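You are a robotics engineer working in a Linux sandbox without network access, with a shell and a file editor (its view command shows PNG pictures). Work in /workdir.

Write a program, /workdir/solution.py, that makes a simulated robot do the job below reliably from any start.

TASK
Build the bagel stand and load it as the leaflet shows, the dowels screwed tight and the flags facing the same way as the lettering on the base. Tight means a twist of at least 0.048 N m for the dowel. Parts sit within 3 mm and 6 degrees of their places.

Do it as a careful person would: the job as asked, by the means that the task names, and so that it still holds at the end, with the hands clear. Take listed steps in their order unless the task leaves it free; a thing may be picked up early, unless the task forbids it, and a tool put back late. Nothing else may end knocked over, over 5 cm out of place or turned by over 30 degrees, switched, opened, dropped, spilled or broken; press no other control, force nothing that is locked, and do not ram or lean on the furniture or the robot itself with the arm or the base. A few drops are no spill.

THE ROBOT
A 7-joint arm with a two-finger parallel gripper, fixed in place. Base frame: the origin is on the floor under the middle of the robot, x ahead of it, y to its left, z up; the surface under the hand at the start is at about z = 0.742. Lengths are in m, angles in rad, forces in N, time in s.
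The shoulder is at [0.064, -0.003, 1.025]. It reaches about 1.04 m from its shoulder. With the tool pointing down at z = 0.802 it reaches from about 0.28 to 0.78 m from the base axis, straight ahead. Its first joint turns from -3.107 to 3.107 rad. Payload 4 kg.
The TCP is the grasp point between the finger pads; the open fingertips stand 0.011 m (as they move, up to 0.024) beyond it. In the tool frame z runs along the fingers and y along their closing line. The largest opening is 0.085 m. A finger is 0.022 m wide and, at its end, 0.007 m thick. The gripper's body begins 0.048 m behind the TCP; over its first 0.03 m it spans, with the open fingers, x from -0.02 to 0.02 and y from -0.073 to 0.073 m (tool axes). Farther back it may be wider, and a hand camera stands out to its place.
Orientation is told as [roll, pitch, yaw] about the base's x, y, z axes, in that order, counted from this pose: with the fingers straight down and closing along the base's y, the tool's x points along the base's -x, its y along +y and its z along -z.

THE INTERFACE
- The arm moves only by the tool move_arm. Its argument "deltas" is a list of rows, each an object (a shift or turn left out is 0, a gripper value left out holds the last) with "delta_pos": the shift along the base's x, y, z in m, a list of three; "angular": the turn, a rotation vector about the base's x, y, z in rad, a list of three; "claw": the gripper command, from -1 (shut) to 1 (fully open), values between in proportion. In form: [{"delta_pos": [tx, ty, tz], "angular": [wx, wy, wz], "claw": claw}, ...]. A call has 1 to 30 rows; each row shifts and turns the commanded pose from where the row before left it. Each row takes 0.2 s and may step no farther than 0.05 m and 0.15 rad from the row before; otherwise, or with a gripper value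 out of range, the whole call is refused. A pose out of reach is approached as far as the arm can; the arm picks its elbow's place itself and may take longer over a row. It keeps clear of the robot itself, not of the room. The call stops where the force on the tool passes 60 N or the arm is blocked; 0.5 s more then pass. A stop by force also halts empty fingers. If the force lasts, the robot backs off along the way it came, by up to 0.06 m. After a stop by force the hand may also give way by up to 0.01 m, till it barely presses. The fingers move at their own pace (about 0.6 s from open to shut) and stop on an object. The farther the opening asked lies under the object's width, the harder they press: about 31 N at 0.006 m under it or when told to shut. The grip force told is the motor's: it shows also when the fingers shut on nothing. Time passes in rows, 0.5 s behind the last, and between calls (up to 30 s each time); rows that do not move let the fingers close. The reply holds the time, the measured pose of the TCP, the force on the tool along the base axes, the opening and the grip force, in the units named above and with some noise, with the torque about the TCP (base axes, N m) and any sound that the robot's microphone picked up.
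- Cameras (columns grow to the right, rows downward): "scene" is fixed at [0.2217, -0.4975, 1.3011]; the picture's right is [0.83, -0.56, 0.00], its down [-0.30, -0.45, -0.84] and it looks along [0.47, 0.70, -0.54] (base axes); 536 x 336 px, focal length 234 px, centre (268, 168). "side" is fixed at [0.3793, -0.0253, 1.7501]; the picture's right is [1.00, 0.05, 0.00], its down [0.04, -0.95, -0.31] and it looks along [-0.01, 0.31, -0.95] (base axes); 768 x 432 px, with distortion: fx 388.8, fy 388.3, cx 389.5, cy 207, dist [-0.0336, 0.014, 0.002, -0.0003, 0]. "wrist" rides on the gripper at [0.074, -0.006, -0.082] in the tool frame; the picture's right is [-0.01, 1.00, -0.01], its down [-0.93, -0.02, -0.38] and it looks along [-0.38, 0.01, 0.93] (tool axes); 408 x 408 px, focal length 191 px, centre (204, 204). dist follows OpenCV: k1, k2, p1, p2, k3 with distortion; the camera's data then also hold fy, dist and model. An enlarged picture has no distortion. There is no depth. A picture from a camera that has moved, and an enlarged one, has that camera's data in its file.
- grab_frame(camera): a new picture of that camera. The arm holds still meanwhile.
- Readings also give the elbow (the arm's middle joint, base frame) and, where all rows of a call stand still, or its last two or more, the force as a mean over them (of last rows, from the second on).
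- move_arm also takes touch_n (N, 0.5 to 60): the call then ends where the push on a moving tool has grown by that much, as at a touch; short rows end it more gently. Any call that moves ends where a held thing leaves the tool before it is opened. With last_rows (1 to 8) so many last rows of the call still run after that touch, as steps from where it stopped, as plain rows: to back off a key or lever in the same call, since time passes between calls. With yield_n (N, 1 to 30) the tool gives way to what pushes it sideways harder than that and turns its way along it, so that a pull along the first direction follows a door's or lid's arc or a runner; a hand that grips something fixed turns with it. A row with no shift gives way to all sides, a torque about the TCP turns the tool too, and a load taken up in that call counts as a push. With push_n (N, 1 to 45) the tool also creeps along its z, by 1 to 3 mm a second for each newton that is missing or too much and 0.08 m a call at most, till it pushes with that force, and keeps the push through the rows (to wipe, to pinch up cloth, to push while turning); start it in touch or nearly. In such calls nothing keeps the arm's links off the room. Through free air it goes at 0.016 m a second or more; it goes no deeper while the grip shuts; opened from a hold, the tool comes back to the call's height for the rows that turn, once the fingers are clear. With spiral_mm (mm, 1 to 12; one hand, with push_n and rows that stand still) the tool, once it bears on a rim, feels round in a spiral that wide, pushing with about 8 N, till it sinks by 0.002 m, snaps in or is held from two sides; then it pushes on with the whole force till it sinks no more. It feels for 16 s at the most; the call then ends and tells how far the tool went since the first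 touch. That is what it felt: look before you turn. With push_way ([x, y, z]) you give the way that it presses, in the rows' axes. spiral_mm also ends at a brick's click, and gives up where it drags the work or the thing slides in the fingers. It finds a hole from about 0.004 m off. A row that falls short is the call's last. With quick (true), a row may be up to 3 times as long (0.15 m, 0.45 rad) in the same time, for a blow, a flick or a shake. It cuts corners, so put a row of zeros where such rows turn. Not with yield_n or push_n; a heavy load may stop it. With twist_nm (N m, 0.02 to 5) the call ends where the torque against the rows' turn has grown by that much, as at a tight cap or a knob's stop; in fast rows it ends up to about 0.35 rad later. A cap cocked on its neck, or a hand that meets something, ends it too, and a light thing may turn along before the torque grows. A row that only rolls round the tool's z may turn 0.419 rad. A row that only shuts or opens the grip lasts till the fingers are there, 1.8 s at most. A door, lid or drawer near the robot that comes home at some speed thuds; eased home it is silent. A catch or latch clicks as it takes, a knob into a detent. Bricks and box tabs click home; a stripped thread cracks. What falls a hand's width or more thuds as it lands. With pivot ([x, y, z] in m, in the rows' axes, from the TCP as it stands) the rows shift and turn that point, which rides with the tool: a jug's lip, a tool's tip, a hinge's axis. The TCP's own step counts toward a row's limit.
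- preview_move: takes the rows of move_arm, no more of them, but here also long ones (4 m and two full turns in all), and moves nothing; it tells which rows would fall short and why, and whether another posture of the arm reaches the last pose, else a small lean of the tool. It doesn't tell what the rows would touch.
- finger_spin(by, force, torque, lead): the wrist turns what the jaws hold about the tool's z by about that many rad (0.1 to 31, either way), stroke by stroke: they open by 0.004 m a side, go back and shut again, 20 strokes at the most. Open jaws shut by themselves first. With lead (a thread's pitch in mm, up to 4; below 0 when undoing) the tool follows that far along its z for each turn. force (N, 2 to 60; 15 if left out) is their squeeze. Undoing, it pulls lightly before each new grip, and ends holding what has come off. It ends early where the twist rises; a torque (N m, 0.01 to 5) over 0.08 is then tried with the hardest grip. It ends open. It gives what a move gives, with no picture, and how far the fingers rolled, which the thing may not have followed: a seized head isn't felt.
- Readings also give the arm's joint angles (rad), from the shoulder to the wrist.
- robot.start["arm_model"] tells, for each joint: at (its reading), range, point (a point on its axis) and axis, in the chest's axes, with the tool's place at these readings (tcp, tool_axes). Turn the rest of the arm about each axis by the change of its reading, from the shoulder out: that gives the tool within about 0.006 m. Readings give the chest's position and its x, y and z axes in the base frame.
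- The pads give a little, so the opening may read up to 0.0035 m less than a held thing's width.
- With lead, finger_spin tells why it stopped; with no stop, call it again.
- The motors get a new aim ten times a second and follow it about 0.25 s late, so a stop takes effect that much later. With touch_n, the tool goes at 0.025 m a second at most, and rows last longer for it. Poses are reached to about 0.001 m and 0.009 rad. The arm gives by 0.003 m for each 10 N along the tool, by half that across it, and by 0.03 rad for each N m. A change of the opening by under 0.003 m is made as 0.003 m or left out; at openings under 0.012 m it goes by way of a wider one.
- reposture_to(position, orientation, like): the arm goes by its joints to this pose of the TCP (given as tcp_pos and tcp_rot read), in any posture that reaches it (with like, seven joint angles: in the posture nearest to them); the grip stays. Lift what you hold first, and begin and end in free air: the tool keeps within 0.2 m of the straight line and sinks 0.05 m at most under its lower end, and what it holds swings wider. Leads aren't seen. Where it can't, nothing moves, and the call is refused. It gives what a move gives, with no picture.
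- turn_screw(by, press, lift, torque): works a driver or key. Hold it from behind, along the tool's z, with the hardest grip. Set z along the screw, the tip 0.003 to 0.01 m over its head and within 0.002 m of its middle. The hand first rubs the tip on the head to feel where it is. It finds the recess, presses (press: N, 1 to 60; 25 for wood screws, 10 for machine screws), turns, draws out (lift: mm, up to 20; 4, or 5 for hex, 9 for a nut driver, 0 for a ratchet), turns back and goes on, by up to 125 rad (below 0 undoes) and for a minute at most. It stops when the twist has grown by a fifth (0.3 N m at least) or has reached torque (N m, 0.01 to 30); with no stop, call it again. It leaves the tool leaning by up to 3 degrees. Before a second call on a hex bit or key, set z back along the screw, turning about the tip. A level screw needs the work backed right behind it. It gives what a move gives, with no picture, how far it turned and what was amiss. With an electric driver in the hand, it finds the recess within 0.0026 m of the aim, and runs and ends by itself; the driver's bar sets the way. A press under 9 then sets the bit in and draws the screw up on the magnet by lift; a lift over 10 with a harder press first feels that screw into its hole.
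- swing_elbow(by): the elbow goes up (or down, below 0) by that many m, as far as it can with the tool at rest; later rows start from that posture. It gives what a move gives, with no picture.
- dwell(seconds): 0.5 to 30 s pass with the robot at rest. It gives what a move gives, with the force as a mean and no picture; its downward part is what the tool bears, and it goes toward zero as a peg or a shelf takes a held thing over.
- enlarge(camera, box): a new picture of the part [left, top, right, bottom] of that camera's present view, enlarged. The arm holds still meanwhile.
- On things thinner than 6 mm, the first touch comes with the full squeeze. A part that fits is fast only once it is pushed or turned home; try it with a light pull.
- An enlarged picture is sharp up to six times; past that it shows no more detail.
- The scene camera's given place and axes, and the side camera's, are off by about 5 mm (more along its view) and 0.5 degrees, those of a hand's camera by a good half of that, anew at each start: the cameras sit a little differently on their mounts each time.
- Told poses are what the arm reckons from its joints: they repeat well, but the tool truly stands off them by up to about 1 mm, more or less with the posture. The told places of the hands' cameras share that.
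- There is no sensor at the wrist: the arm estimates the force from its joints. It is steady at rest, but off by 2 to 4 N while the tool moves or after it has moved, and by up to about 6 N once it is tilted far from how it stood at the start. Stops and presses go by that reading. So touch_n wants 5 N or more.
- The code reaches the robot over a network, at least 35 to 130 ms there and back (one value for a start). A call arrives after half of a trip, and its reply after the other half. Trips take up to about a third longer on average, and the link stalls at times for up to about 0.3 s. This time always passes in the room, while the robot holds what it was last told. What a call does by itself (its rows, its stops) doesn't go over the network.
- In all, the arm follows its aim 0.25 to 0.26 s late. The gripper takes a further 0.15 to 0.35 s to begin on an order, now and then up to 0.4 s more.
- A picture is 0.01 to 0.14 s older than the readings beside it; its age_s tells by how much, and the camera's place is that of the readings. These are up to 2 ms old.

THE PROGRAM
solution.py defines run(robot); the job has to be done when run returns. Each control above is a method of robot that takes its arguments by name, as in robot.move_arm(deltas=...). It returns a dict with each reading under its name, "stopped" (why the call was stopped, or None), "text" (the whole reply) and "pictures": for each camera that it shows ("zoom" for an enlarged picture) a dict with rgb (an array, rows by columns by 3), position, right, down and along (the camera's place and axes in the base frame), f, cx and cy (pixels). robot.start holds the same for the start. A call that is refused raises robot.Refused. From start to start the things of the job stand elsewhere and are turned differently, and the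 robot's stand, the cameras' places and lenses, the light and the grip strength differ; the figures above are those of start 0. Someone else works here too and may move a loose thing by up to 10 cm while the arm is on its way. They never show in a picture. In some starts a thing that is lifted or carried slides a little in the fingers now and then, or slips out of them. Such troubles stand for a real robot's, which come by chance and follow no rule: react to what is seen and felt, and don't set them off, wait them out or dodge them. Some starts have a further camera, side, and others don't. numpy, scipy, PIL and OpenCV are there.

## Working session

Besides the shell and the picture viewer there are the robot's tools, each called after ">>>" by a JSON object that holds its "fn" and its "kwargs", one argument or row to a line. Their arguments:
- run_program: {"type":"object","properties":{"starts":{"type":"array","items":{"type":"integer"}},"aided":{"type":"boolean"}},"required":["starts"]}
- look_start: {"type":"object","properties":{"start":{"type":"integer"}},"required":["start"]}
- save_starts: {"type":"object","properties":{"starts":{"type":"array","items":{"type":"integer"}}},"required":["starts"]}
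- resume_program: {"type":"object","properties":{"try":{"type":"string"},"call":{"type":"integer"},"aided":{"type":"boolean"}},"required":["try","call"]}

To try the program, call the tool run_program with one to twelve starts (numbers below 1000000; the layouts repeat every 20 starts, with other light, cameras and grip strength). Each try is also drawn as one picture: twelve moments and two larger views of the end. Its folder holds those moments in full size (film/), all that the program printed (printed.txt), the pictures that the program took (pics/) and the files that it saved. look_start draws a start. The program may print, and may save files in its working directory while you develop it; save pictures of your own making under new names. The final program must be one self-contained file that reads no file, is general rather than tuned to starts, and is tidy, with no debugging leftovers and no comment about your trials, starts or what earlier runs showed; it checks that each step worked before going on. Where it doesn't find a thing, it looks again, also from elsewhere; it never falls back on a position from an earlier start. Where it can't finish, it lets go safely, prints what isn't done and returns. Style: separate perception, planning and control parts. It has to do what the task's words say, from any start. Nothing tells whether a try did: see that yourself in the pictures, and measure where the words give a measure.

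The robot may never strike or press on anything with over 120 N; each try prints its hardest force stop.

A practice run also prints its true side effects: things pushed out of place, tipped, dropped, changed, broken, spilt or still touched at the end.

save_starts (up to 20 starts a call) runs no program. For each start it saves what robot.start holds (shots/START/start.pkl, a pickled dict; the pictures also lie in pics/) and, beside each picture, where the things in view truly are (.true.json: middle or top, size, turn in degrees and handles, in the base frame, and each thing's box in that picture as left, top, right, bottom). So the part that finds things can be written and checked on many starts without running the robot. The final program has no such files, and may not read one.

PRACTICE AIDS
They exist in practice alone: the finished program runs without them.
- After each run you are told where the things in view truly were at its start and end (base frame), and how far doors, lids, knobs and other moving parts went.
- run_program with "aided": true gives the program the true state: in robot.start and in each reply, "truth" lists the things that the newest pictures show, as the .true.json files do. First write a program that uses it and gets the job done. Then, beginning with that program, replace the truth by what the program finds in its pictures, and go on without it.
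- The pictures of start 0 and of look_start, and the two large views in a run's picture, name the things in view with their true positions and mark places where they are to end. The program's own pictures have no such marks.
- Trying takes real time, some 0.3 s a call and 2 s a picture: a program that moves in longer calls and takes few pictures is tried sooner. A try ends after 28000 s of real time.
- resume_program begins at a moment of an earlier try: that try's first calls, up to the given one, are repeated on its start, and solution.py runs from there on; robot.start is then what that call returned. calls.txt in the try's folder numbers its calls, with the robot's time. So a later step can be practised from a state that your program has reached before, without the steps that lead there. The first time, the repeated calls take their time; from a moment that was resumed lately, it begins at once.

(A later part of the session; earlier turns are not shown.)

```bash
cd /workdir && sed -n 1,400p src/2_perception.py
```

```text
# ====================================================================== perception

# Colour classes: least and most hue (degrees), least saturation, least and most value.
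COLOURS = dict(wood=(0, 52, 0.30, 0.05, 0.80), beech=(18, 56, 0.22, 0.15, 9),
               golden=(24, 58, 0.25, 0.25, 9), brown=(-25, 32, 0.22, 0.04, 0.62),
               lime=(56, 102, 0.28, 0.15, 9), yellow=(26, 60, 0.40, 0.22, 9),
               red=(-35, 19, 0.42, 0.16, 9), green=(96, 170, 0.34, 0.08, 0.80))
KIT_COLOURS = dict(dowel=("beech",), collar=("white",), bagel=("golden", "brown", "lime"),
                   flag=("yellow", "red", "green"))
MAP_CELL = 0.002
FAIR_MATCH, SURE_MATCH = 0.55, 0.72


def told_pose(picture):
    axes = np.column_stack([picture[name] for name in ("right", "down", "along")])
    return pose_of(picture["position"], turn(turn_vector(axes)))


def hull_of(pixels):
    """Indices of the pixels on their convex hull, in order."""
    return cv2.convexHull(pixels.astype(np.float32), returnPoints=False)[:, 0]


def paint_hulls(size, clouds):
    mask = np.zeros(size, np.uint8)
    for pixels in clouds:
        polygon = np.clip(pixels[hull_of(pixels)], -3e4, 3e4)
        cv2.fillConvexPoly(mask, np.round(polygon).astype(np.int32), 1)
    return mask


def sample(image, pixels):
    """Values of an image at fractional pixels; zero outside of it."""
    grid = pixels.reshape(len(pixels), -1, 2).astype(np.float32)
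    values = cv2.remap(image, grid, None, cv2.INTER_LINEAR)
    return values.reshape(pixels.shape[:-1] + image.shape[2:])


def paper_colour(rgb):
    """The colour cast of a picture, from its palest pixels that are not burnt out."""
    pixels = rgb.reshape(-1, 3).astype(np.float32)
    pixels = pixels[pixels.max(1) <= max(248, np.percentile(pixels.max(1), 10))]
    pale = np.median(pixels[pixels.min(1) >= np.percentile(pixels.min(1), 75)], axis=0) + 1
    return pale / pale.mean()


class View:
    """A picture of the hand's camera, with its true pose and the region that the hand hides."""

    def __init__(self, picture, mount_error, cast, hand_pieces):
        self.picture, self.cast = picture, cast
        self.pose = told_pose(picture) @ mount_error
        self.eye, self.f = self.pose[:3, 3], picture["f"]
        self.centre = np.array([picture["cx"], picture["cy"]]) - 0.5
        self.free = np.pad(np.ones(np.subtract(picture["rgb"].shape[:2], 2), np.float32), 1)
        self._hide(hand_pieces)
        self._masks = {}

    def _hide(self, pieces):
        hidden = paint_hulls(self.free.shape, [self.project(piece) for piece in pieces])
        margin = 2 * int(0.006 * self.f) + 3
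        self.free = self.free * (1 - cv2.dilate(hidden, np.ones((margin, margin))))

    def without(self, things):
        """The same view with the regions of these things left out."""
        view = copy.copy(self)
        view._hide([piece for thing in things for piece in thing.pieces])
        return view

    def moved(self, shift):
        """The same picture, taken to be from a place that is shifted."""
        view = copy.copy(self)
        view.pose, view.eye = shifted(self.pose, shift), self.eye + shift
        return view

    def unshaded(self):
        """The same view, with edges only where the colour changes and not where the light does."""
        view = copy.copy(self)
        view.hsv, view.rgb = self.hsv, self.rgb / (self.rgb.mean(axis=2, keepdims=True) + 0.1)
        return view

    @cached_property
    def rgb(self):
        balanced = self.picture["rgb"] / (255 * self.cast)
        return cv2.GaussianBlur(balanced.astype(np.float32), (0, 0), 0.7)

    @cached_property
    def hsv(self):
        """Hue from -90 to 270 degrees, saturation, and value against the picture's white."""
        hue, saturation, value = cv2.split(cv2.cvtColor(self.rgb, cv2.COLOR_RGB2HSV))
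        white = max(np.percentile(self.rgb.min(axis=2), 90), 0.6)
        return (hue + 90) % 360 - 90, saturation, value / np.float32(white)

    def mask(self, colour):
        if colour not in self._masks:
            hue, saturation, value = self.hsv
            if colour == "white":
                found = (saturation < 0.2) & (value > 0.4)
            else:
                first, last, strong, dark, light = COLOURS[colour]
                found = ((hue > first) & (hue < last) & (saturation > strong)
                         & (value > dark) & (value < light))
            self._masks[colour] = found.astype(np.float32)
        return self._masks[colour]

    def project(self, points):
        local = (points - self.eye) @ self.pose[:3, :3]
        return self.centre + self.f * local[..., :2] / np.maximum(local[..., 2:], 0.004)

    def rays(self, pixels):
        flat = (np.asarray(pixels, float) - self.centre) / self.f
        return unit(flat @ self.pose[:3, :2].T + self.pose[:3, 2])

    def on_level(self, pixels, z):
        rays = self.rays(pixels)
        return self.eye + rays * (z - self.eye[2]) / rays[..., 2:]

    def sees(self, points):
        return sample(self.free, self.project(points)) > 0.99

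    def pixel_size(self, point):
        return max((point - self.eye) @ self.pose[:3, 2], 0.02) / self.f


# ---- Fitting a shape's outline to the edges in pictures.

def stations_round(loop, spacing):
    """Fractional indices along a closed convex line. They crowd at bends, so that ends count."""
    sides = np.diff(loop, axis=0)
    lengths, headings = norm(sides, axis=1), bearing(sides.T)
    bends = np.abs(wrap(headings - np.roll(headings, 1)))
    way = np.append(0, np.cumsum(lengths + 0.06 * lengths.sum() * (bends + np.roll(bends, -1))))
    count = max(int(lengths.sum() / spacing), 4)
    return np.interp((np.arange(count) + 0.5) * way[-1] / count, way, np.arange(len(way)))


def outline(thing, view, count=110):
    """Points along the outline that the view shows of a thing, with their outward normals."""
    pieces = thing.pieces
    from_above = apply(inverse(thing.pose), view.eye)[2] > thing.shape.points[:, 2].max()
    rims = [apply(thing.pose, rim) for rim in thing.shape.rims if from_above]
    pixels = view.project(thing.points)
    origin, zoom = pixels.min(axis=0), 400 / max(np.ptp(pixels, axis=0).max(), 1)

    def drawn(points):
        return (view.project(points) - origin) * zoom + 10

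    def border(cloud):
        flat = drawn(cloud)
        order = hull_of(flat)
        order = np.append(order, order[0])
        loop = cloud[order]
        place = stations_round(flat[order], 1200 / count)
        a, b = loop[place.astype(int)], loop[np.minimum(place.astype(int) + 1, len(loop) - 1)]
        points = a + (b - a) * (place % 1)[:, None]
        normals = unit(np.cross(a - view.eye, b - a))
        return points, normals * np.sign(np.sum(normals * (points - cloud.mean(0)), 1))[:, None]

    points, normals = map(np.vstack, zip(*map(border, pieces)))
    body = paint_hulls((420, 420), [drawn(piece) for piece in pieces])
    outward = unit(drawn(points + 0.001 * normals) - drawn(points))
    bare = sample(body, drawn(points) + 2 * outward) == 0
    points, normals = map(np.vstack, zip((points[bare], normals[bare]), *map(border, rims)))
    exposed = points[:, 2] > thing.hidden_under
    seen = exposed & view.sees(points + 0.001 * normals) & view.sees(points - 0.001 * normals)
    return points[seen], normals[seen], seen.sum() / max(exposed.sum(), 20)


def edges_across(view, points, normals, reach, keep=4):
    """For each point, the offsets along its normal and the weights of the strongest edges."""
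    step = max(0.6 * view.pixel_size(points.mean(axis=0)), reach / 30)
    offsets = step * np.arange(-int(reach / step) - 4, int(reach / step) + 5)
    lines = points[:, None] + offsets[:, None] * normals[:, None]
    along = unit(np.cross(normals, points - view.eye))[:, None] * max(step, 0.0004)
    colours = sum(sample(view.rgb, view.project(lines + k * along)) for k in (-1, 0, 1)) / 3
    visible = view.sees(lines)
    change = norm(colours[:, 2:] - colours[:, :-2], axis=2) * visible[:, 2:] * visible[:, :-2]
    before, middle, after = change[:, :-2], change[:, 1:-1], change[:, 2:]
    peaks = middle * ((middle > before) & (middle >= after))
    between = 0.5 * (after - before) / np.maximum(2 * middle - before - after, 1e-6)
    best = np.argsort(-peaks, axis=1)[:, :keep]
    strength = np.take_along_axis(peaks, best, 1)
    places = np.take_along_axis(offsets[2:-2] + step * np.clip(between, -1, 1), best, 1)
    grain = np.clip(3.5 * np.percentile(middle[middle > 0], 25) if middle.any() else 0, 0.02, 0.06)
    clear = strength ** 3 / (strength ** 3 + grain ** 3)
    return places, clear * (0.6 + 0.4 * strength / np.maximum(strength[:, :1], 1e-6))


def slack(shift=0.0, rise=0.0, tilt=0.0, yaw=0.0):
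    """How far a guessed pose may be off: spreads of its shift and turn in the base's axes."""
    return np.diag([shift, shift, rise, tilt, tilt, yaw])


def edge_evidence(thing, views, spread, share):
    """Outline points' sensitivities to a change of pose, their edges and their precision."""
    found = []
    for view in views:
        points, normals, seen = outline(thing, view)
        if seen < 0.15:
            continue
        gains = np.hstack([normals, np.cross(points - thing.position, normals)]) @ spread
        precision = max(0.0003, 0.6 * view.pixel_size(thing.position))
        reach = 3 * precision + 2.5 * share * np.percentile(norm(gains, axis=1), 90)
        found.append((gains, *edges_across(view, points, normals, reach),
                      np.full(len(points), precision)))
    return [np.concatenate(column) for column in zip(*found)]


def snap_to_edges(evidence, moved, share, tries):
    """The change of pose, in units of its spread, that lays the outline on most edges."""
    gains, places, weights, precision = evidence
    change = np.random.default_rng(0).normal(size=(tries, gains.shape[1])) * share
    change[0] = 0
    blur = 0.5 * share * np.median(norm(gains, axis=1))
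    trust = min(1.0, 60 / len(gains))
    for fade in (1, 0.7, 0.5, 0.3, 0.2, 0.1, 0, 0, 0):
        width = np.hypot(precision, fade * blur)
        misses = places - (change @ gains.T)[..., None]
        pull = weights * np.exp(-0.5 * (misses / width[:, None]) ** 2)
        total = pull.sum(axis=2)
        aim = (pull * places).sum(axis=2) / np.maximum(total, 1e-9)
        weighted = (trust * total / (total + 0.2) / width ** 2)[:, None] * gains.T
        change = np.linalg.solve(weighted @ gains + np.eye(gains.shape[1]),
                                 weighted @ aim[..., None] - moved[:, None])[..., 0]
    merit = pull.max(axis=2).mean(axis=1) - 0.004 * np.sum((moved + change) ** 2, axis=1)
    return change[np.argmax(merit)]


def edge_share(thing, view, points, normals):
    """The share of these outline points that lie on an edge of the picture."""
    near = 0.0007 + 0.7 * view.pixel_size(thing.position)
    places, weights = edges_across(view, points, normals, 3 * near, keep=3)
    return (weights * np.exp(-0.5 * (places / near) ** 4)).max(axis=1).mean()


def colour_share(thing, view):
    """The share of a thing's silhouette that has its colour."""
    floor = [-np.inf, -np.inf, thing.hidden_under]
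    body = paint_hulls(view.free.shape, [view.project(np.maximum(p, floor)) for p in thing.pieces])
    depth = cv2.distanceTransform(body, cv2.DIST_L2, 3) * view.free
    core = depth > min(2 + 0.0007 / view.pixel_size(thing.position), 0.6 * depth.max())
    return view.mask(thing.colour)[core].sum() / max(core.sum(), 1)


def evenness(ring, view):
    """1 where a ring's face changes gently all the way round, 0 where it has holes or print."""
    side = np.sign((view.eye - ring.position) @ ring.pose[:3, 2])
    radius = (ring.shape.bore + ring.shape.solids[0].half[0]) / 2
    crest = apply(ring.pose, circle(radius, side * ring.shape.height / 2, 48))
    light, seen = sample(view.rgb, view.project(crest)).max(axis=1) + 0.1, view.sees(crest)
    jumps = np.abs(light - np.roll(light, 2)) * (seen & np.roll(seen, 2)) / light.max()
    return np.interp(np.percentile(jumps, 88), [0.2, 0.45], [1, 0])


def match_of(thing, views):
    """0 to 1: how well the views bear out a thing's outline and colour."""
    usual_edges, usual_colour = dict(bagel=(0.82, 0.9), dowel=(0.85, 0.9),
                                     flag=(1.0, 0.7)).get(thing.kind, (0.95, 0.85))
    merits, weights = [], []
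    for view in views:
        points, normals, seen = outline(thing, view)
        if seen > 0.15:
            merits.append(min(1.0, edge_share(thing, view, points, normals) / usual_edges)
                          * min(1.0, colour_share(thing, view) / usual_colour)
                          * (evenness(thing, view) if thing.is_ring else 1))
            weights.append(seen)
    return float(np.dot(merits, weights) / max(sum(weights), 0.3))


def fit(guess, views, spread):
    """The thing moved from its guessed pose to where the views show it, with its match."""
    thing, moved = guess, np.zeros(spread.shape[1])
    for share, tries in ((1.0, 40), (0.35, 12), (0.1, 1)):
        evidence = edge_evidence(thing, views, spread, share)
        if not evidence:
            return replace(guess, match=0.0)
        change = snap_to_edges(evidence, moved, share, tries)
        moved, step = moved + change, spread @ change
        thing = thing.at(pose_of(thing.position + step[:3], turn(step[3:]) @ thing.pose[:3, :3]))
    return replace(thing, match=match_of(thing, views))


def fit_held(guess, view, hand):
    """A thing between the fingers, which may have slid along the pads and turned between them.

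    Of all but a ring, the fingers hide and shade too much to tell its height or its colour.
    """
    across, fits = hand[:3, 1], []
    for shift, tilt in ((0.002, 0.015), (0.004, 0.06), (0.006, 0.15)):
        spread = np.zeros((6, 5))
        spread[:3, :3] = np.column_stack([shift * np.cross(UP, across), 0.001 * across,
                                          0.75 * shift * guess.is_ring * UP])
        spread[3:, 3:] = np.column_stack([tilt * across,
                                          0.03 * (guess.kind == "flag") * guess.pose[:3, 2]])
        seen = fit(guess, [view], spread)
        if seen.match and not seen.is_ring:
            seen = replace(seen, match=edge_share(seen, view, *outline(seen, view)[:2]))
        fits.append(seen)
        if seen.match > 0.87:
            break
    return max(fits, key=lambda thing: thing.match - 0.03 * fits.index(thing))


def anchored(view, post):
    """The view, shifted so that it shows a post exactly where that is taken to be."""
    seen = fit(post, [view], np.vstack([0.002 * view.pose[:3, :2], np.zeros((3, 2))]))
    return view.moved(post.position - seen.position) if seen.match > FAIR_MATCH else view


def fit_seated(seat, post, views):
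    """A part near its seat, measured so that the errors of the camera's place don't count.

    A ring is measured against its post. Other parts have no play, so a small shift isn't real.
    """
    if seat.is_ring:
        bare = replace(post, hidden_under=seat.points[:, 2].max() + 0.003)
        views = [anchored(view, bare).without([bare]) for view in views]
    seen = fit(seat, views, slack(0.002, 0.002, 0.03, 0.1 * (seat.kind == "flag")))
    if not seat.is_ring and norm(seen.position - seat.position) < 0.005:
        return seen.at(pose_of(seat.position, seen.pose[:3, :3]))
    return seen


# ---- Finding things without a guess.

class TableMap:
    """Several views laid over one another on level planes round a point of the table."""

    def __init__(self, views, middle, radius, cell=MAP_CELL):
        self.views, self.cell = views, cell
        self.corner, self.size = middle[:2] - radius, int(2 * radius / cell)
        self._layers = {}

    def lay_out(self, view, image, z):
        plane = np.array([[self.cell, 0, self.corner[0]], [0, self.cell, self.corner[1]],
                          [0, 0, z]]) - np.outer(view.eye, UP)
        lens = np.array([[view.f, 0, view.centre[0]], [0, view.f, view.centre[1]], UP])
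        return cv2.warpPerspective(image, lens @ view.pose[:3, :3].T @ plane, (self.size,) * 2,
                                   flags=cv2.INTER_LINEAR | cv2.WARP_INVERSE_MAP)

    def blend(self, images, z):
        """The mean and the least of what the views show at each cell of a level."""
        seen = np.array([self.lay_out(view, view.free, z) > 0.99 for view in self.views])
        values = np.array([self.lay_out(*pair, z) for pair in zip(self.views, images)])
        mean = (values * seen).sum(axis=0) / np.maximum(seen.sum(axis=0), 1)
        return mean.astype(np.float32), np.where(seen, values, np.float32(1)).min(axis=0)

    def layer(self, colour, z):
        key = colour, round(z, 3)
        if key not in self._layers:
            self._layers[key] = self.blend([view.mask(colour) for view in self.views], z)
        return self._layers[key]

    def stencil(self, thing, z):
        """Which cells round the origin a thing fills at a level, and which lie just outside."""
        half = int((norm(thing.points[:, :2], axis=1).max() + 0.014) / self.cell)
        x, y = np.meshgrid(*[np.arange(-half, half + 1) * self.cell] * 2)
        cells = np.dstack([x, y, np.full_like(x, z)])
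        gap = np.min([solid.distance(cells) for solid in thing.solids], axis=0)
        bore = np.hypot(x, y) - thing.shape.bore if thing.is_ring else np.ones_like(x)
        areas = [(gap < 0.0003) & (bore > 0.002), (gap > 0.005) & (gap < 0.012), bore < -0.0025]
        return [(area / area.sum()).astype(np.float32) for area in areas if area.any()]

    def likeness(self, thing, z):
        """For each cell, how well the thing's section at a level fits when it stands there."""
        inside, *outside = self.stencil(thing, z)
        mean, least = self.layer(thing.colour, z)
        filled = cv2.filter2D(mean, -1, inside)
        if thing.colour == "white":
            light = self.blend([view.hsv[2] for view in self.views], z)[0]
            face, hole = cv2.filter2D(light, -1, inside), cv2.filter2D(light, -1, outside[1])
            uneven = np.sqrt(np.abs(cv2.filter2D(light ** 2, -1, inside) - face ** 2))
            return filled * np.tanh(4 * (face - hole - 2 * uneven)) * (face > 0.75)
        return filled - np.mean([cv2.filter2D(least, -1, area) for area in outside], axis=0)

    def candidates(self, thing, levels, yaws, most, least=0.35):
        """The likeliest places for a thing that is given as it would rest over the origin."""
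        turned = [thing.at(upright((0, 0, 0), yaw) @ thing.pose) for yaw in yaws]
        scores = np.array([np.mean([self.likeness(t, z) for z in levels], axis=0) for t in turned])
        best = scores.max(axis=0)
        peaks = np.argwhere((best == maximum_filter(best, int(0.04 / self.cell))) & (best > least))
        found = []
        for row, column in sorted(peaks, key=lambda cell: -best[tuple(cell)]):
            guess = turned[np.argmax(scores[:, row, column])]
            shift = np.append(self.corner + self.cell * np.array([column, row]), 0)
            guess = replace(guess, pose=shifted(guess.pose, shift), match=best[row, column])
            if all(level_distance(guess.pose, other.pose) > 0.02 for other in found):
                found.append(guess)
            if len(found) == most:
                break
        return found


def half_turn(steps):
    return np.arange(steps) * np.pi / steps


def base_candidates(views, middle, table, shape, least):
```

```bash
cd /workdir && sed -n 400,762p src/2_perception.py
```

```text
def base_candidates(views, middle, table, shape, least):
    """Where the base may be, the likeliest first; which end is which stays open."""
    base = Thing("base", "wood", shape, np.eye(4)).resting(table * UP)
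    chart = TableMap(views, middle, 0.6, 2 * MAP_CELL)
    return chart.candidates(base, [base.position[2] - 0.002], half_turn(36), 3, least)


def find_insert(view, guess, reach):
    """The pixel at the middle of the base's dark hole nearest to the guess, or None."""
    grey = view.rgb[..., :2].mean(axis=2)
    dark = (grey < 0.5 * np.median(grey[view.mask("wood") > 0] if view.mask("wood").any() else 0))
    holes = []
    for contour in cv2.findContours(dark.astype(np.uint8), cv2.RETR_LIST, cv2.CHAIN_APPROX_NONE)[0]:
        if len(contour) < 12:
            continue
        rim = (1000 * (view.on_level(contour[:, 0], guess[2]) - guess))[:, :2].astype(np.float32)
        middle, sizes, _ = cv2.fitEllipse(rim)
        radii = np.array(sizes) / 2000 / INSERT_RADIUS
        smooth = abs(cv2.contourArea(rim) - np.pi * np.prod(sizes) / 4) < 0.05 * np.prod(sizes)
        if smooth and 0.6 < radii.min() and radii.max() < min(1.3, 1.2 * radii.min()):
            holes.append(np.append(middle, 0) / 1000)
    nearest = min(holes, key=norm, default=None)
    return None if nearest is None or norm(nearest) > reach else view.project(guess + nearest)


def hole_places(base_pose, scale):
    return apply(base_pose, np.outer([-1, 0, 1], [PITCH * scale, 0, 0]))


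def calibrate(sightings, base_pose):
    """The base's pose, the kit's scale and the camera's mount error that explain the sightings.

    A sighting is (view, number of the hole, its pixel). The worst miss is returned as well.
    """
    first = np.concatenate([base_pose[:3, 3], [bearing(base_pose[:3, 0]), 1], np.zeros(6)])
    doubt = np.array([0.02, 0.02, 0.01, 0.2, 0.05] + [0.003, 0.003, 0.005] + [0.005] * 3)

    def unpack(x):
        return upright(x[:3], x[3]), x[4], pose_of(x[5:8], turn(x[8:]))

    def misses(x):
        pose, scale, mount_error = unpack(x)
        holes, errors = hole_places(pose, scale), []
        for view, number, pixel in sightings:
            local = apply(inverse(told_pose(view.picture) @ mount_error), holes[number])
            errors.extend(local[:2] - local[2] * (pixel - view.centre) / view.f)
        return np.array(errors)

    best = least_squares(lambda x: np.append(misses(x) / 0.0002, (x - first) / doubt), first,
                         x_scale=doubt, loss="soft_l1", f_scale=2).x
    return *unpack(best), np.abs(misses(best)).max()


def side_face(base, side):
    """A grid of points on the middle of the base's long side toward +y (1) or -y (-1)."""
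    length, width, height = 2 * base.shape.solids[0].half
    x, z = np.meshgrid(np.linspace(-0.2, 0.2, 200) * length, np.linspace(-0.2, -0.8, 24) * height)
    return apply(base.pose, np.dstack([x, np.full_like(x, side * width / 2), z]))


def lettering_score(view, face):
    """How strongly light and dark strokes alternate all along a side of the base."""
    grey = sample(view.rgb, view.project(face)).min(axis=2)
    strokes = np.abs(cv2.blur(grey, (3, 5)) - cv2.blur(grey, (17, 5)))
    return float(np.median(strokes.mean(axis=0).reshape(10, -1).mean(axis=1)))


BASE_SLACK = slack(0.004, yaw=0.04)
RESTING_SLACK = dict(dowel=slack(0.004, 0.001, tilt=0.04), collar=slack(0.003, 0.0005),
                     bagel=slack(0.003, 0.0002), flag=slack(0.003, 0.0005, yaw=0.2))


def best_of(things):
    return max(things, key=lambda thing: thing.match)


def share_seen(view, thing):
    return view.sees(thing.points[::3]).mean()


def is_gone(thing, views):
    """Whether the views show the place of a thing, and not the thing."""
    views = [view for view in views if share_seen(view, thing) > 0.9]
    return bool(views) and fit(thing, views, RESTING_SLACK[thing.kind] / 2).match < 0.3


def refine(guess, views, spread, yaws=(0,)):
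    """The best fit to those views that show the thing, from a guess that may be turned wrongly."""
    views = sorted(views, key=lambda view: -share_seen(view, guess))[:4]
    if share_seen(views[0], guess) < 0.6:
        return replace(guess, match=0.0)
    starts = [guess.at(pose_of(guess.position, turn(yaw * UP) @ guess.pose[:3, :3]))
              for yaw in yaws]
    best = best_of(fit(start, views, spread) for start in starts)
    return best_of([best, fit(best, views, spread)]) if 0.25 < best.match < SURE_MATCH else best


def find_standing(chart, part, level):
    """Parts like this one that stand on a level the right way up; dowels stand in their rack."""
    part, yaws, most = part.resting(level * UP), [0], 6
    sections = dict(dowel=(0.45, 0.65, 0.85, 1.0), collar=(0.9,), bagel=(0.55,),
                    flag=(0.2, 0.55, 0.9))[part.kind]
    if part.kind == "dowel":
        part = replace(part, pose=shifted(part.pose, RACK_FLOOR * UP),
                       hidden_under=level + CUP_HEIGHT)
    if part.kind == "flag":
        yaws, most = half_turn(12), 4
    levels = level + np.array(sections) * part.shape.height
    guesses = chart.candidates(part, levels, yaws, most, 0.3)
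    return [refine(guess, chart.views, RESTING_SLACK[part.kind], yaws[::4]) for guess in guesses]


def overlap(a, b):
    """Whether two things, as they were found, claim the same room."""
    return any(np.min(solid.distance(other.middle[None])) < 0.003
               for one, other in ((a, b), (b, a)) for solid in one.solids)


def best_distinct(things):
    """The things that match fairly well, without those that overlap a better one."""
    kept = []
    for thing in sorted(things, key=lambda thing: -thing.match):
        if thing.match > FAIR_MATCH and not any(overlap(thing, other) for other in kept):
            kept.append(thing)
    return kept


def kit_parts(shapes):
    return [Thing(kind, colour, shapes[kind], np.eye(4))
            for kind, colours in KIT_COLOURS.items() for colour in colours]


# ---- Finding parts that have fallen, and may lie any way up.

def bare_wood(view, base):
    """Where a view shows the base itself and not something that lies on it."""
    within = cv2.dilate(paint_hulls(view.free.shape, [view.project(base.points)]), np.ones((5, 5)))
    if not np.any(within * view.free):
        return within
    tone = np.log(cv2.blur(view.rgb, (3, 3)) + 0.04) @ [[1, 0, 0.5], [-1, -1, 0.5], [0, 1, 0]]
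    red, blue, light = cv2.split(tone - np.median(tone[within * view.free > 0], axis=0))
    return within * (np.hypot(red / 0.15, blue / 0.3) < 1) * (light < 0.3)


def traces(view, part, base):
    """Where a view shows a part's colour; for a white part, as pale as the table, white's edges."""
    mask, pixel = view.mask(part.colour), float(view.eye[2] - base.position[2]) / view.f
    if part.colour == "white":
        steps = cv2.morphologyEx(view.rgb, cv2.MORPH_GRADIENT, np.ones((3, 3))).mean(axis=2)
        edges = (steps > max(3 * np.median(steps), 0.03)) * cv2.dilate(mask, np.ones((3, 3)))
        distance = cv2.distanceTransform(np.uint8(edges * view.free == 0), cv2.DIST_L2, 3)
        return view.free / (1 + (distance * pixel / 0.002) ** 2)
    mask = cv2.medianBlur(np.float32(mask * (1 - bare_wood(view, base))), 3)
    if part.kind == "flag":  # fill in its letters
        mask = cv2.morphologyEx(mask, cv2.MORPH_CLOSE, np.ones((2 * int(0.002 / pixel) + 3,) * 2))
    return view.free * cv2.blur(mask, (3, 3))


def probes(part, count=70):
    """Points of a part, from its middle, that leave traces in a view, and points that don't."""
    shape = part.shape
    if part.colour == "white":
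        outer, _, bore = shape.rims
        face, beyond = (outer + bore)[::2] / 2, 1.25 * outer[::2]
        return np.vstack([outer, bore[::3]]), np.vstack([face, beyond])
    low, high = shape.points.min(axis=0) - 0.01, shape.points.max(axis=0) + 0.01
    cloud = low + (high - low) * Halton(3, scramble=False).random(4000)
    gaps = shape.distance(cloud)
    return [cloud[chosen][:count] - shape.middle
            for chosen in ((gaps < 0) & (gaps > -0.002), (gaps > 0.004) & (gaps < 0.009))]


def tumbled_candidates(views, part, base, low, high):
    """Likely poses of a part that lies in the box between two corners, the likeliest first.

    Random poses are scored by how they cover the part's traces; the best are varied further.
    """
    random = np.random.default_rng(0)
    images = [np.dstack([traces(view, part, base), view.free]) for view in views]
    inside, around = probes(part)

    def traced(points):
        total = sum(sample(image, view.project(points)) for view, image in zip(views, images))
        return (total[..., 0] / np.maximum(total[..., 1], 2)) ** 2 * (points[..., 2] > low[2])

    def fittest(places, turns):
        axes = turns.as_matrix()
        inner, outer = [traced(places[:, None] + cloud @ axes.transpose(0, 2, 1)).mean(axis=1)
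                        for cloud in (inside, around)]
        order = np.argsort(0.7 * outer - inner)
        niches = np.round(np.hstack([places / 0.04, axes[:, :, 2] / 0.6]))[order]
        best = order[np.sort(np.unique(niches, axis=0, return_index=True)[1])[:120]]
        return places[best], turns[best]

    seeds = random.uniform(low, high, (400, 500, 3))
    seeds = seeds[traced(seeds) > 0.5]
    if not len(seeds):
        return []
    turns = Rotation.from_quat(random.normal(size=(8000, 4)))
    places, turns = fittest(random.choice(seeds, 8000) - turns.apply(random.choice(inside, 8000)),
                            turns)
    for step in np.geomspace(0.008, 0.001, 9):
        parents = np.repeat(np.arange(len(places)), 20)
        noise = random.normal(size=(len(parents), 6)) * step
        noise[::20] = 0
        twist = Rotation.from_rotvec(noise[:, 3:] / norm(inside, axis=1).mean())
        places, turns = fittest(places[parents] + noise[:, :3], twist * turns[parents])
    return [part.at(pose_of(place - axes @ part.shape.middle, axes))
            for place, axes in zip(places, turns.as_matrix())]


def spread_out(things, most, distance, angle=np.inf):
    """The first of the things that differ from one another in place or in their axis."""
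    kept = []
    for thing in things:
        if all(norm(thing.middle - other.middle) > distance
               or angle_between(thing.pose[:3, 2], other.pose[:3, 2]) > angle for other in kept):
            kept.append(thing)
    return kept[:most]


def fit_tumbled(guess, views):
    """The best fit from a guess that may be off in any way."""
    angle = 0.008 / np.ptp(guess.shape.points, axis=0).max()
    spread = slack(0.003, 0.003, angle, angle)
    spread[:3, 3:] = angle * np.cross(np.eye(3), guess.position - guess.middle).T
    spins = (0, -0.4, 0.4) if guess.kind == "flag" else (0,)
    return best_of(refine(guess.spun(spin), views, spread) for spin in spins)


def fit_lying_dowel(guess, views):
    """The dowel as fitted by its shaft, then slid and reversed to where its ends are seen."""
    views = [view.unshaded() for view in views]
    shaft = replace(guess.shape, pieces=guess.shape.pieces[:1])
    seen = replace(fit_tumbled(replace(guess, shape=shaft), views), shape=guess.shape)

    def end_edges(dowel):
        score = 0
        for view in views:
            points, normals, _ = outline(dowel, view, 300)
            ends = np.abs((points - dowel.middle) @ dowel.pose[:3, 2]) > 0.41 * dowel.shape.height
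            if ends.any():
                score += ends.sum() * (edge_share(dowel, view, points[ends], normals[ends]) - 0.3)
        return score

    if seen.match < 0.3:
        return seen
    reverse = replace(replace(seen, shape=shaft).overturned(), shape=guess.shape)
    seen = max((dowel.at(dowel.pose @ pose_of(shift * UP)) for dowel in (seen, reverse)
                for shift in np.linspace(-0.015, 0.015, 16)), key=end_edges)
    return fit(seen, views, slack(0.0007, 0.0007, 0.005, 0.005))


def find_tumbled(views, part, base, known, spot, reach):
    """The best match for a part within reach of a spot, other than the things that are known."""
    table, open_views = base.points[:, 2].min(), [view.without(known) for view in views]
    box = np.append(spot[:2] - reach, table), np.append(spot[:2] + reach, table + 0.16)
    guesses = spread_out(tumbled_candidates(open_views, part, base, *box), 5, 0.015, 0.4)
    found = [(fit_lying_dowel if part.kind == "dowel" else fit_tumbled)(guess, views)
             for guess in guesses]
    return best_of([replace(part, match=0.0)] + [
        thing for thing in found if not any(overlap(thing, other) for other in known)])


def underside_score(bagel, view):
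    """Over 0 where the side that is taken for a bagel's top shows the underside's pale patch."""
    facing = unit(view.eye - bagel.position) @ bagel.pose[:3, 2]
    radius, _, top = bagel.shape.solids[0].half
    circles = [apply(bagel.pose, circle(k * radius, np.sign(facing) * top)) for k in (0.57, 0.74)]
    inner, outer = sample(view.rgb, view.project(np.array(circles))).mean(axis=2) + 0.02
    return facing ** 3 * (np.median(np.log(inner / outer)) - 0.13)


def right_way_round(part, views):
    """The part with its top at the true end, which the outline of a round part leaves open."""
    if part.kind == "flag":
        return part
    if part.kind == "bagel":
        reversed_ends = sum(underside_score(part, view) for view in views) > 0
    else:
        reversed_ends = tilt_of(part.pose) > dict(collar=np.pi / 2, dowel=2.9)[part.kind]
    part = part.overturned() if reversed_ends else part
    return part.spun(bearing(part.pose[2]) - np.pi / 2)


def levelled(part, levels):
    """The part exactly as it can rest on one of the levels, where it is seen nearly so."""
    hinge = unit(np.cross(UP, part.pose[:3, 2]))
    for tilt, level in itertools.product((0, FALLEN_TILT[part.kind]), levels):
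        rest = part.resting(np.append(part.middle[:2], level),
                            turn((tilt - tilt_of(part.pose)) * hinge) @ part.pose[:3, :3])
        if np.abs(rest.points - part.points).max() < 0.004:
            return rest
    return part


# ---- Reading the leaflet's "from above" panel. The page is measured in widths of that panel.

PANEL_HEIGHT, PAGE_SIZE, PAGE_MIDDLE = 0.345, np.array([2.37, 1.72]), np.array([-0.56, 0.75])
PANEL_FOOT, PAGE_LEAN = 0.0167, 0.51


@dataclass
class Leaflet:
    """The colours of the bagels and flags on the posts from left to right, and the board."""
    bagels: tuple
    flags: tuple
    board: list
    match: float


def dark_quadrangles(view):
    """Corners of the dark four-sided patches that lie wholly in a view."""
    _, saturation, value = view.hsv
    dark = (value * (1 - saturation) < 0.4).astype(np.uint8)
    dark = cv2.morphologyEx(dark, cv2.MORPH_OPEN, np.ones((3, 3)))
    for contour in cv2.findContours(dark, cv2.RETR_LIST, cv2.CHAIN_APPROX_NONE)[0]:
        rough = cv2.approxPolyDP(contour, 0.025 * cv2.arcLength(contour, True), True)[:, 0]
        pixels = contour[:, 0].astype(np.float32)
        cut_off = sample(view.free, pixels).min() < 1
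        if len(rough) != 4 or cv2.contourArea(contour) < 1200 or cut_off:
            continue
        sides = []
        for a, b in zip(rough, np.roll(rough, -1, axis=0)):
            along = (pixels - a) @ unit(b - a) / norm(b - a)
            off = norm(pixels - a - np.outer(along, b - a), axis=1)
            on_side = np.vstack([pixels[(np.abs(along - 0.5) < 0.4) & (off < 5)], a, b])
            dx, dy, x, y = cv2.fitLine(on_side, cv2.DIST_HUBER, 0, 0.01, 0.01)[:, 0]
            sides.append(np.cross([x, y, 1], [dx, dy, 0]))
        crossings = np.cross(np.roll(sides, 1, axis=0), sides)
        yield crossings[:, :2] / crossings[:, 2:]


def colour_order(view, page, radius, colours):
    """Which colour each of the panel's three discs has at a radius, and how clearly so."""
    ring = circle(radius, 0)
    ring = ring[np.abs(ring[:, 1]) > 0.4 * radius]
    discs = [cv2.perspectiveTransform((ring[None, :, :2] + [x, PANEL_HEIGHT / 2]), page)[0]
             for x in (-1 / 3, 0, 1 / 3)]
    return max((np.mean([sample(view.mask(colour), disc) for colour, disc in zip(order, discs)]),
                order) for order in itertools.permutations(colours))


def read_leaflets(view, table):
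    """The view's panels with three loaded posts, each on a board that stands on the table."""
    panel = np.array([[-0.5, 0, 0], [0.5, 0, 0], [0.5, PANEL_HEIGHT, 0], [-0.5, PANEL_HEIGHT, 0]])
    for quadrangle, first in itertools.product(dark_quadrangles(view), range(4)):
        pixels = np.roll(quadrangle, first, axis=0)
        left, right = view.on_level(pixels[:2], table + PANEL_FOOT)
        width = norm(right - left)
        pose = pose_of((left + right) / 2,
                       turn(bearing(right - left) * UP) @ turn([np.pi / 2 - PAGE_LEAN, 0, 0]))
        miss = np.abs(view.project(apply(pose, panel * width)) - pixels).max()
        if not 0.1 < width < 0.3 or miss > 0.12 * norm(pixels[1] - pixels[0]):
            continue
        page = cv2.getPerspectiveTransform(np.float32(panel[:, :2]), np.float32(pixels))
        bagel_match, bagels = colour_order(view, page, 0.075, KIT_COLOURS["bagel"])
        flag_match, flags = colour_order(view, page, 0.022, KIT_COLOURS["flag"])
        middle, half = PAGE_MIDDLE * width, PAGE_SIZE * width / 2
        board = [Solid(pose @ pose_of([*middle, -0.002]), np.append(half, 0.006)),
                 Solid(pose @ pose_of([*middle, -0.04]), np.append(half - 0.03, 0.03))]
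        if min(bagel_match, flag_match) > FAIR_MATCH:
            yield Leaflet(bagels, flags, board, bagel_match + flag_match - miss / 20)
```

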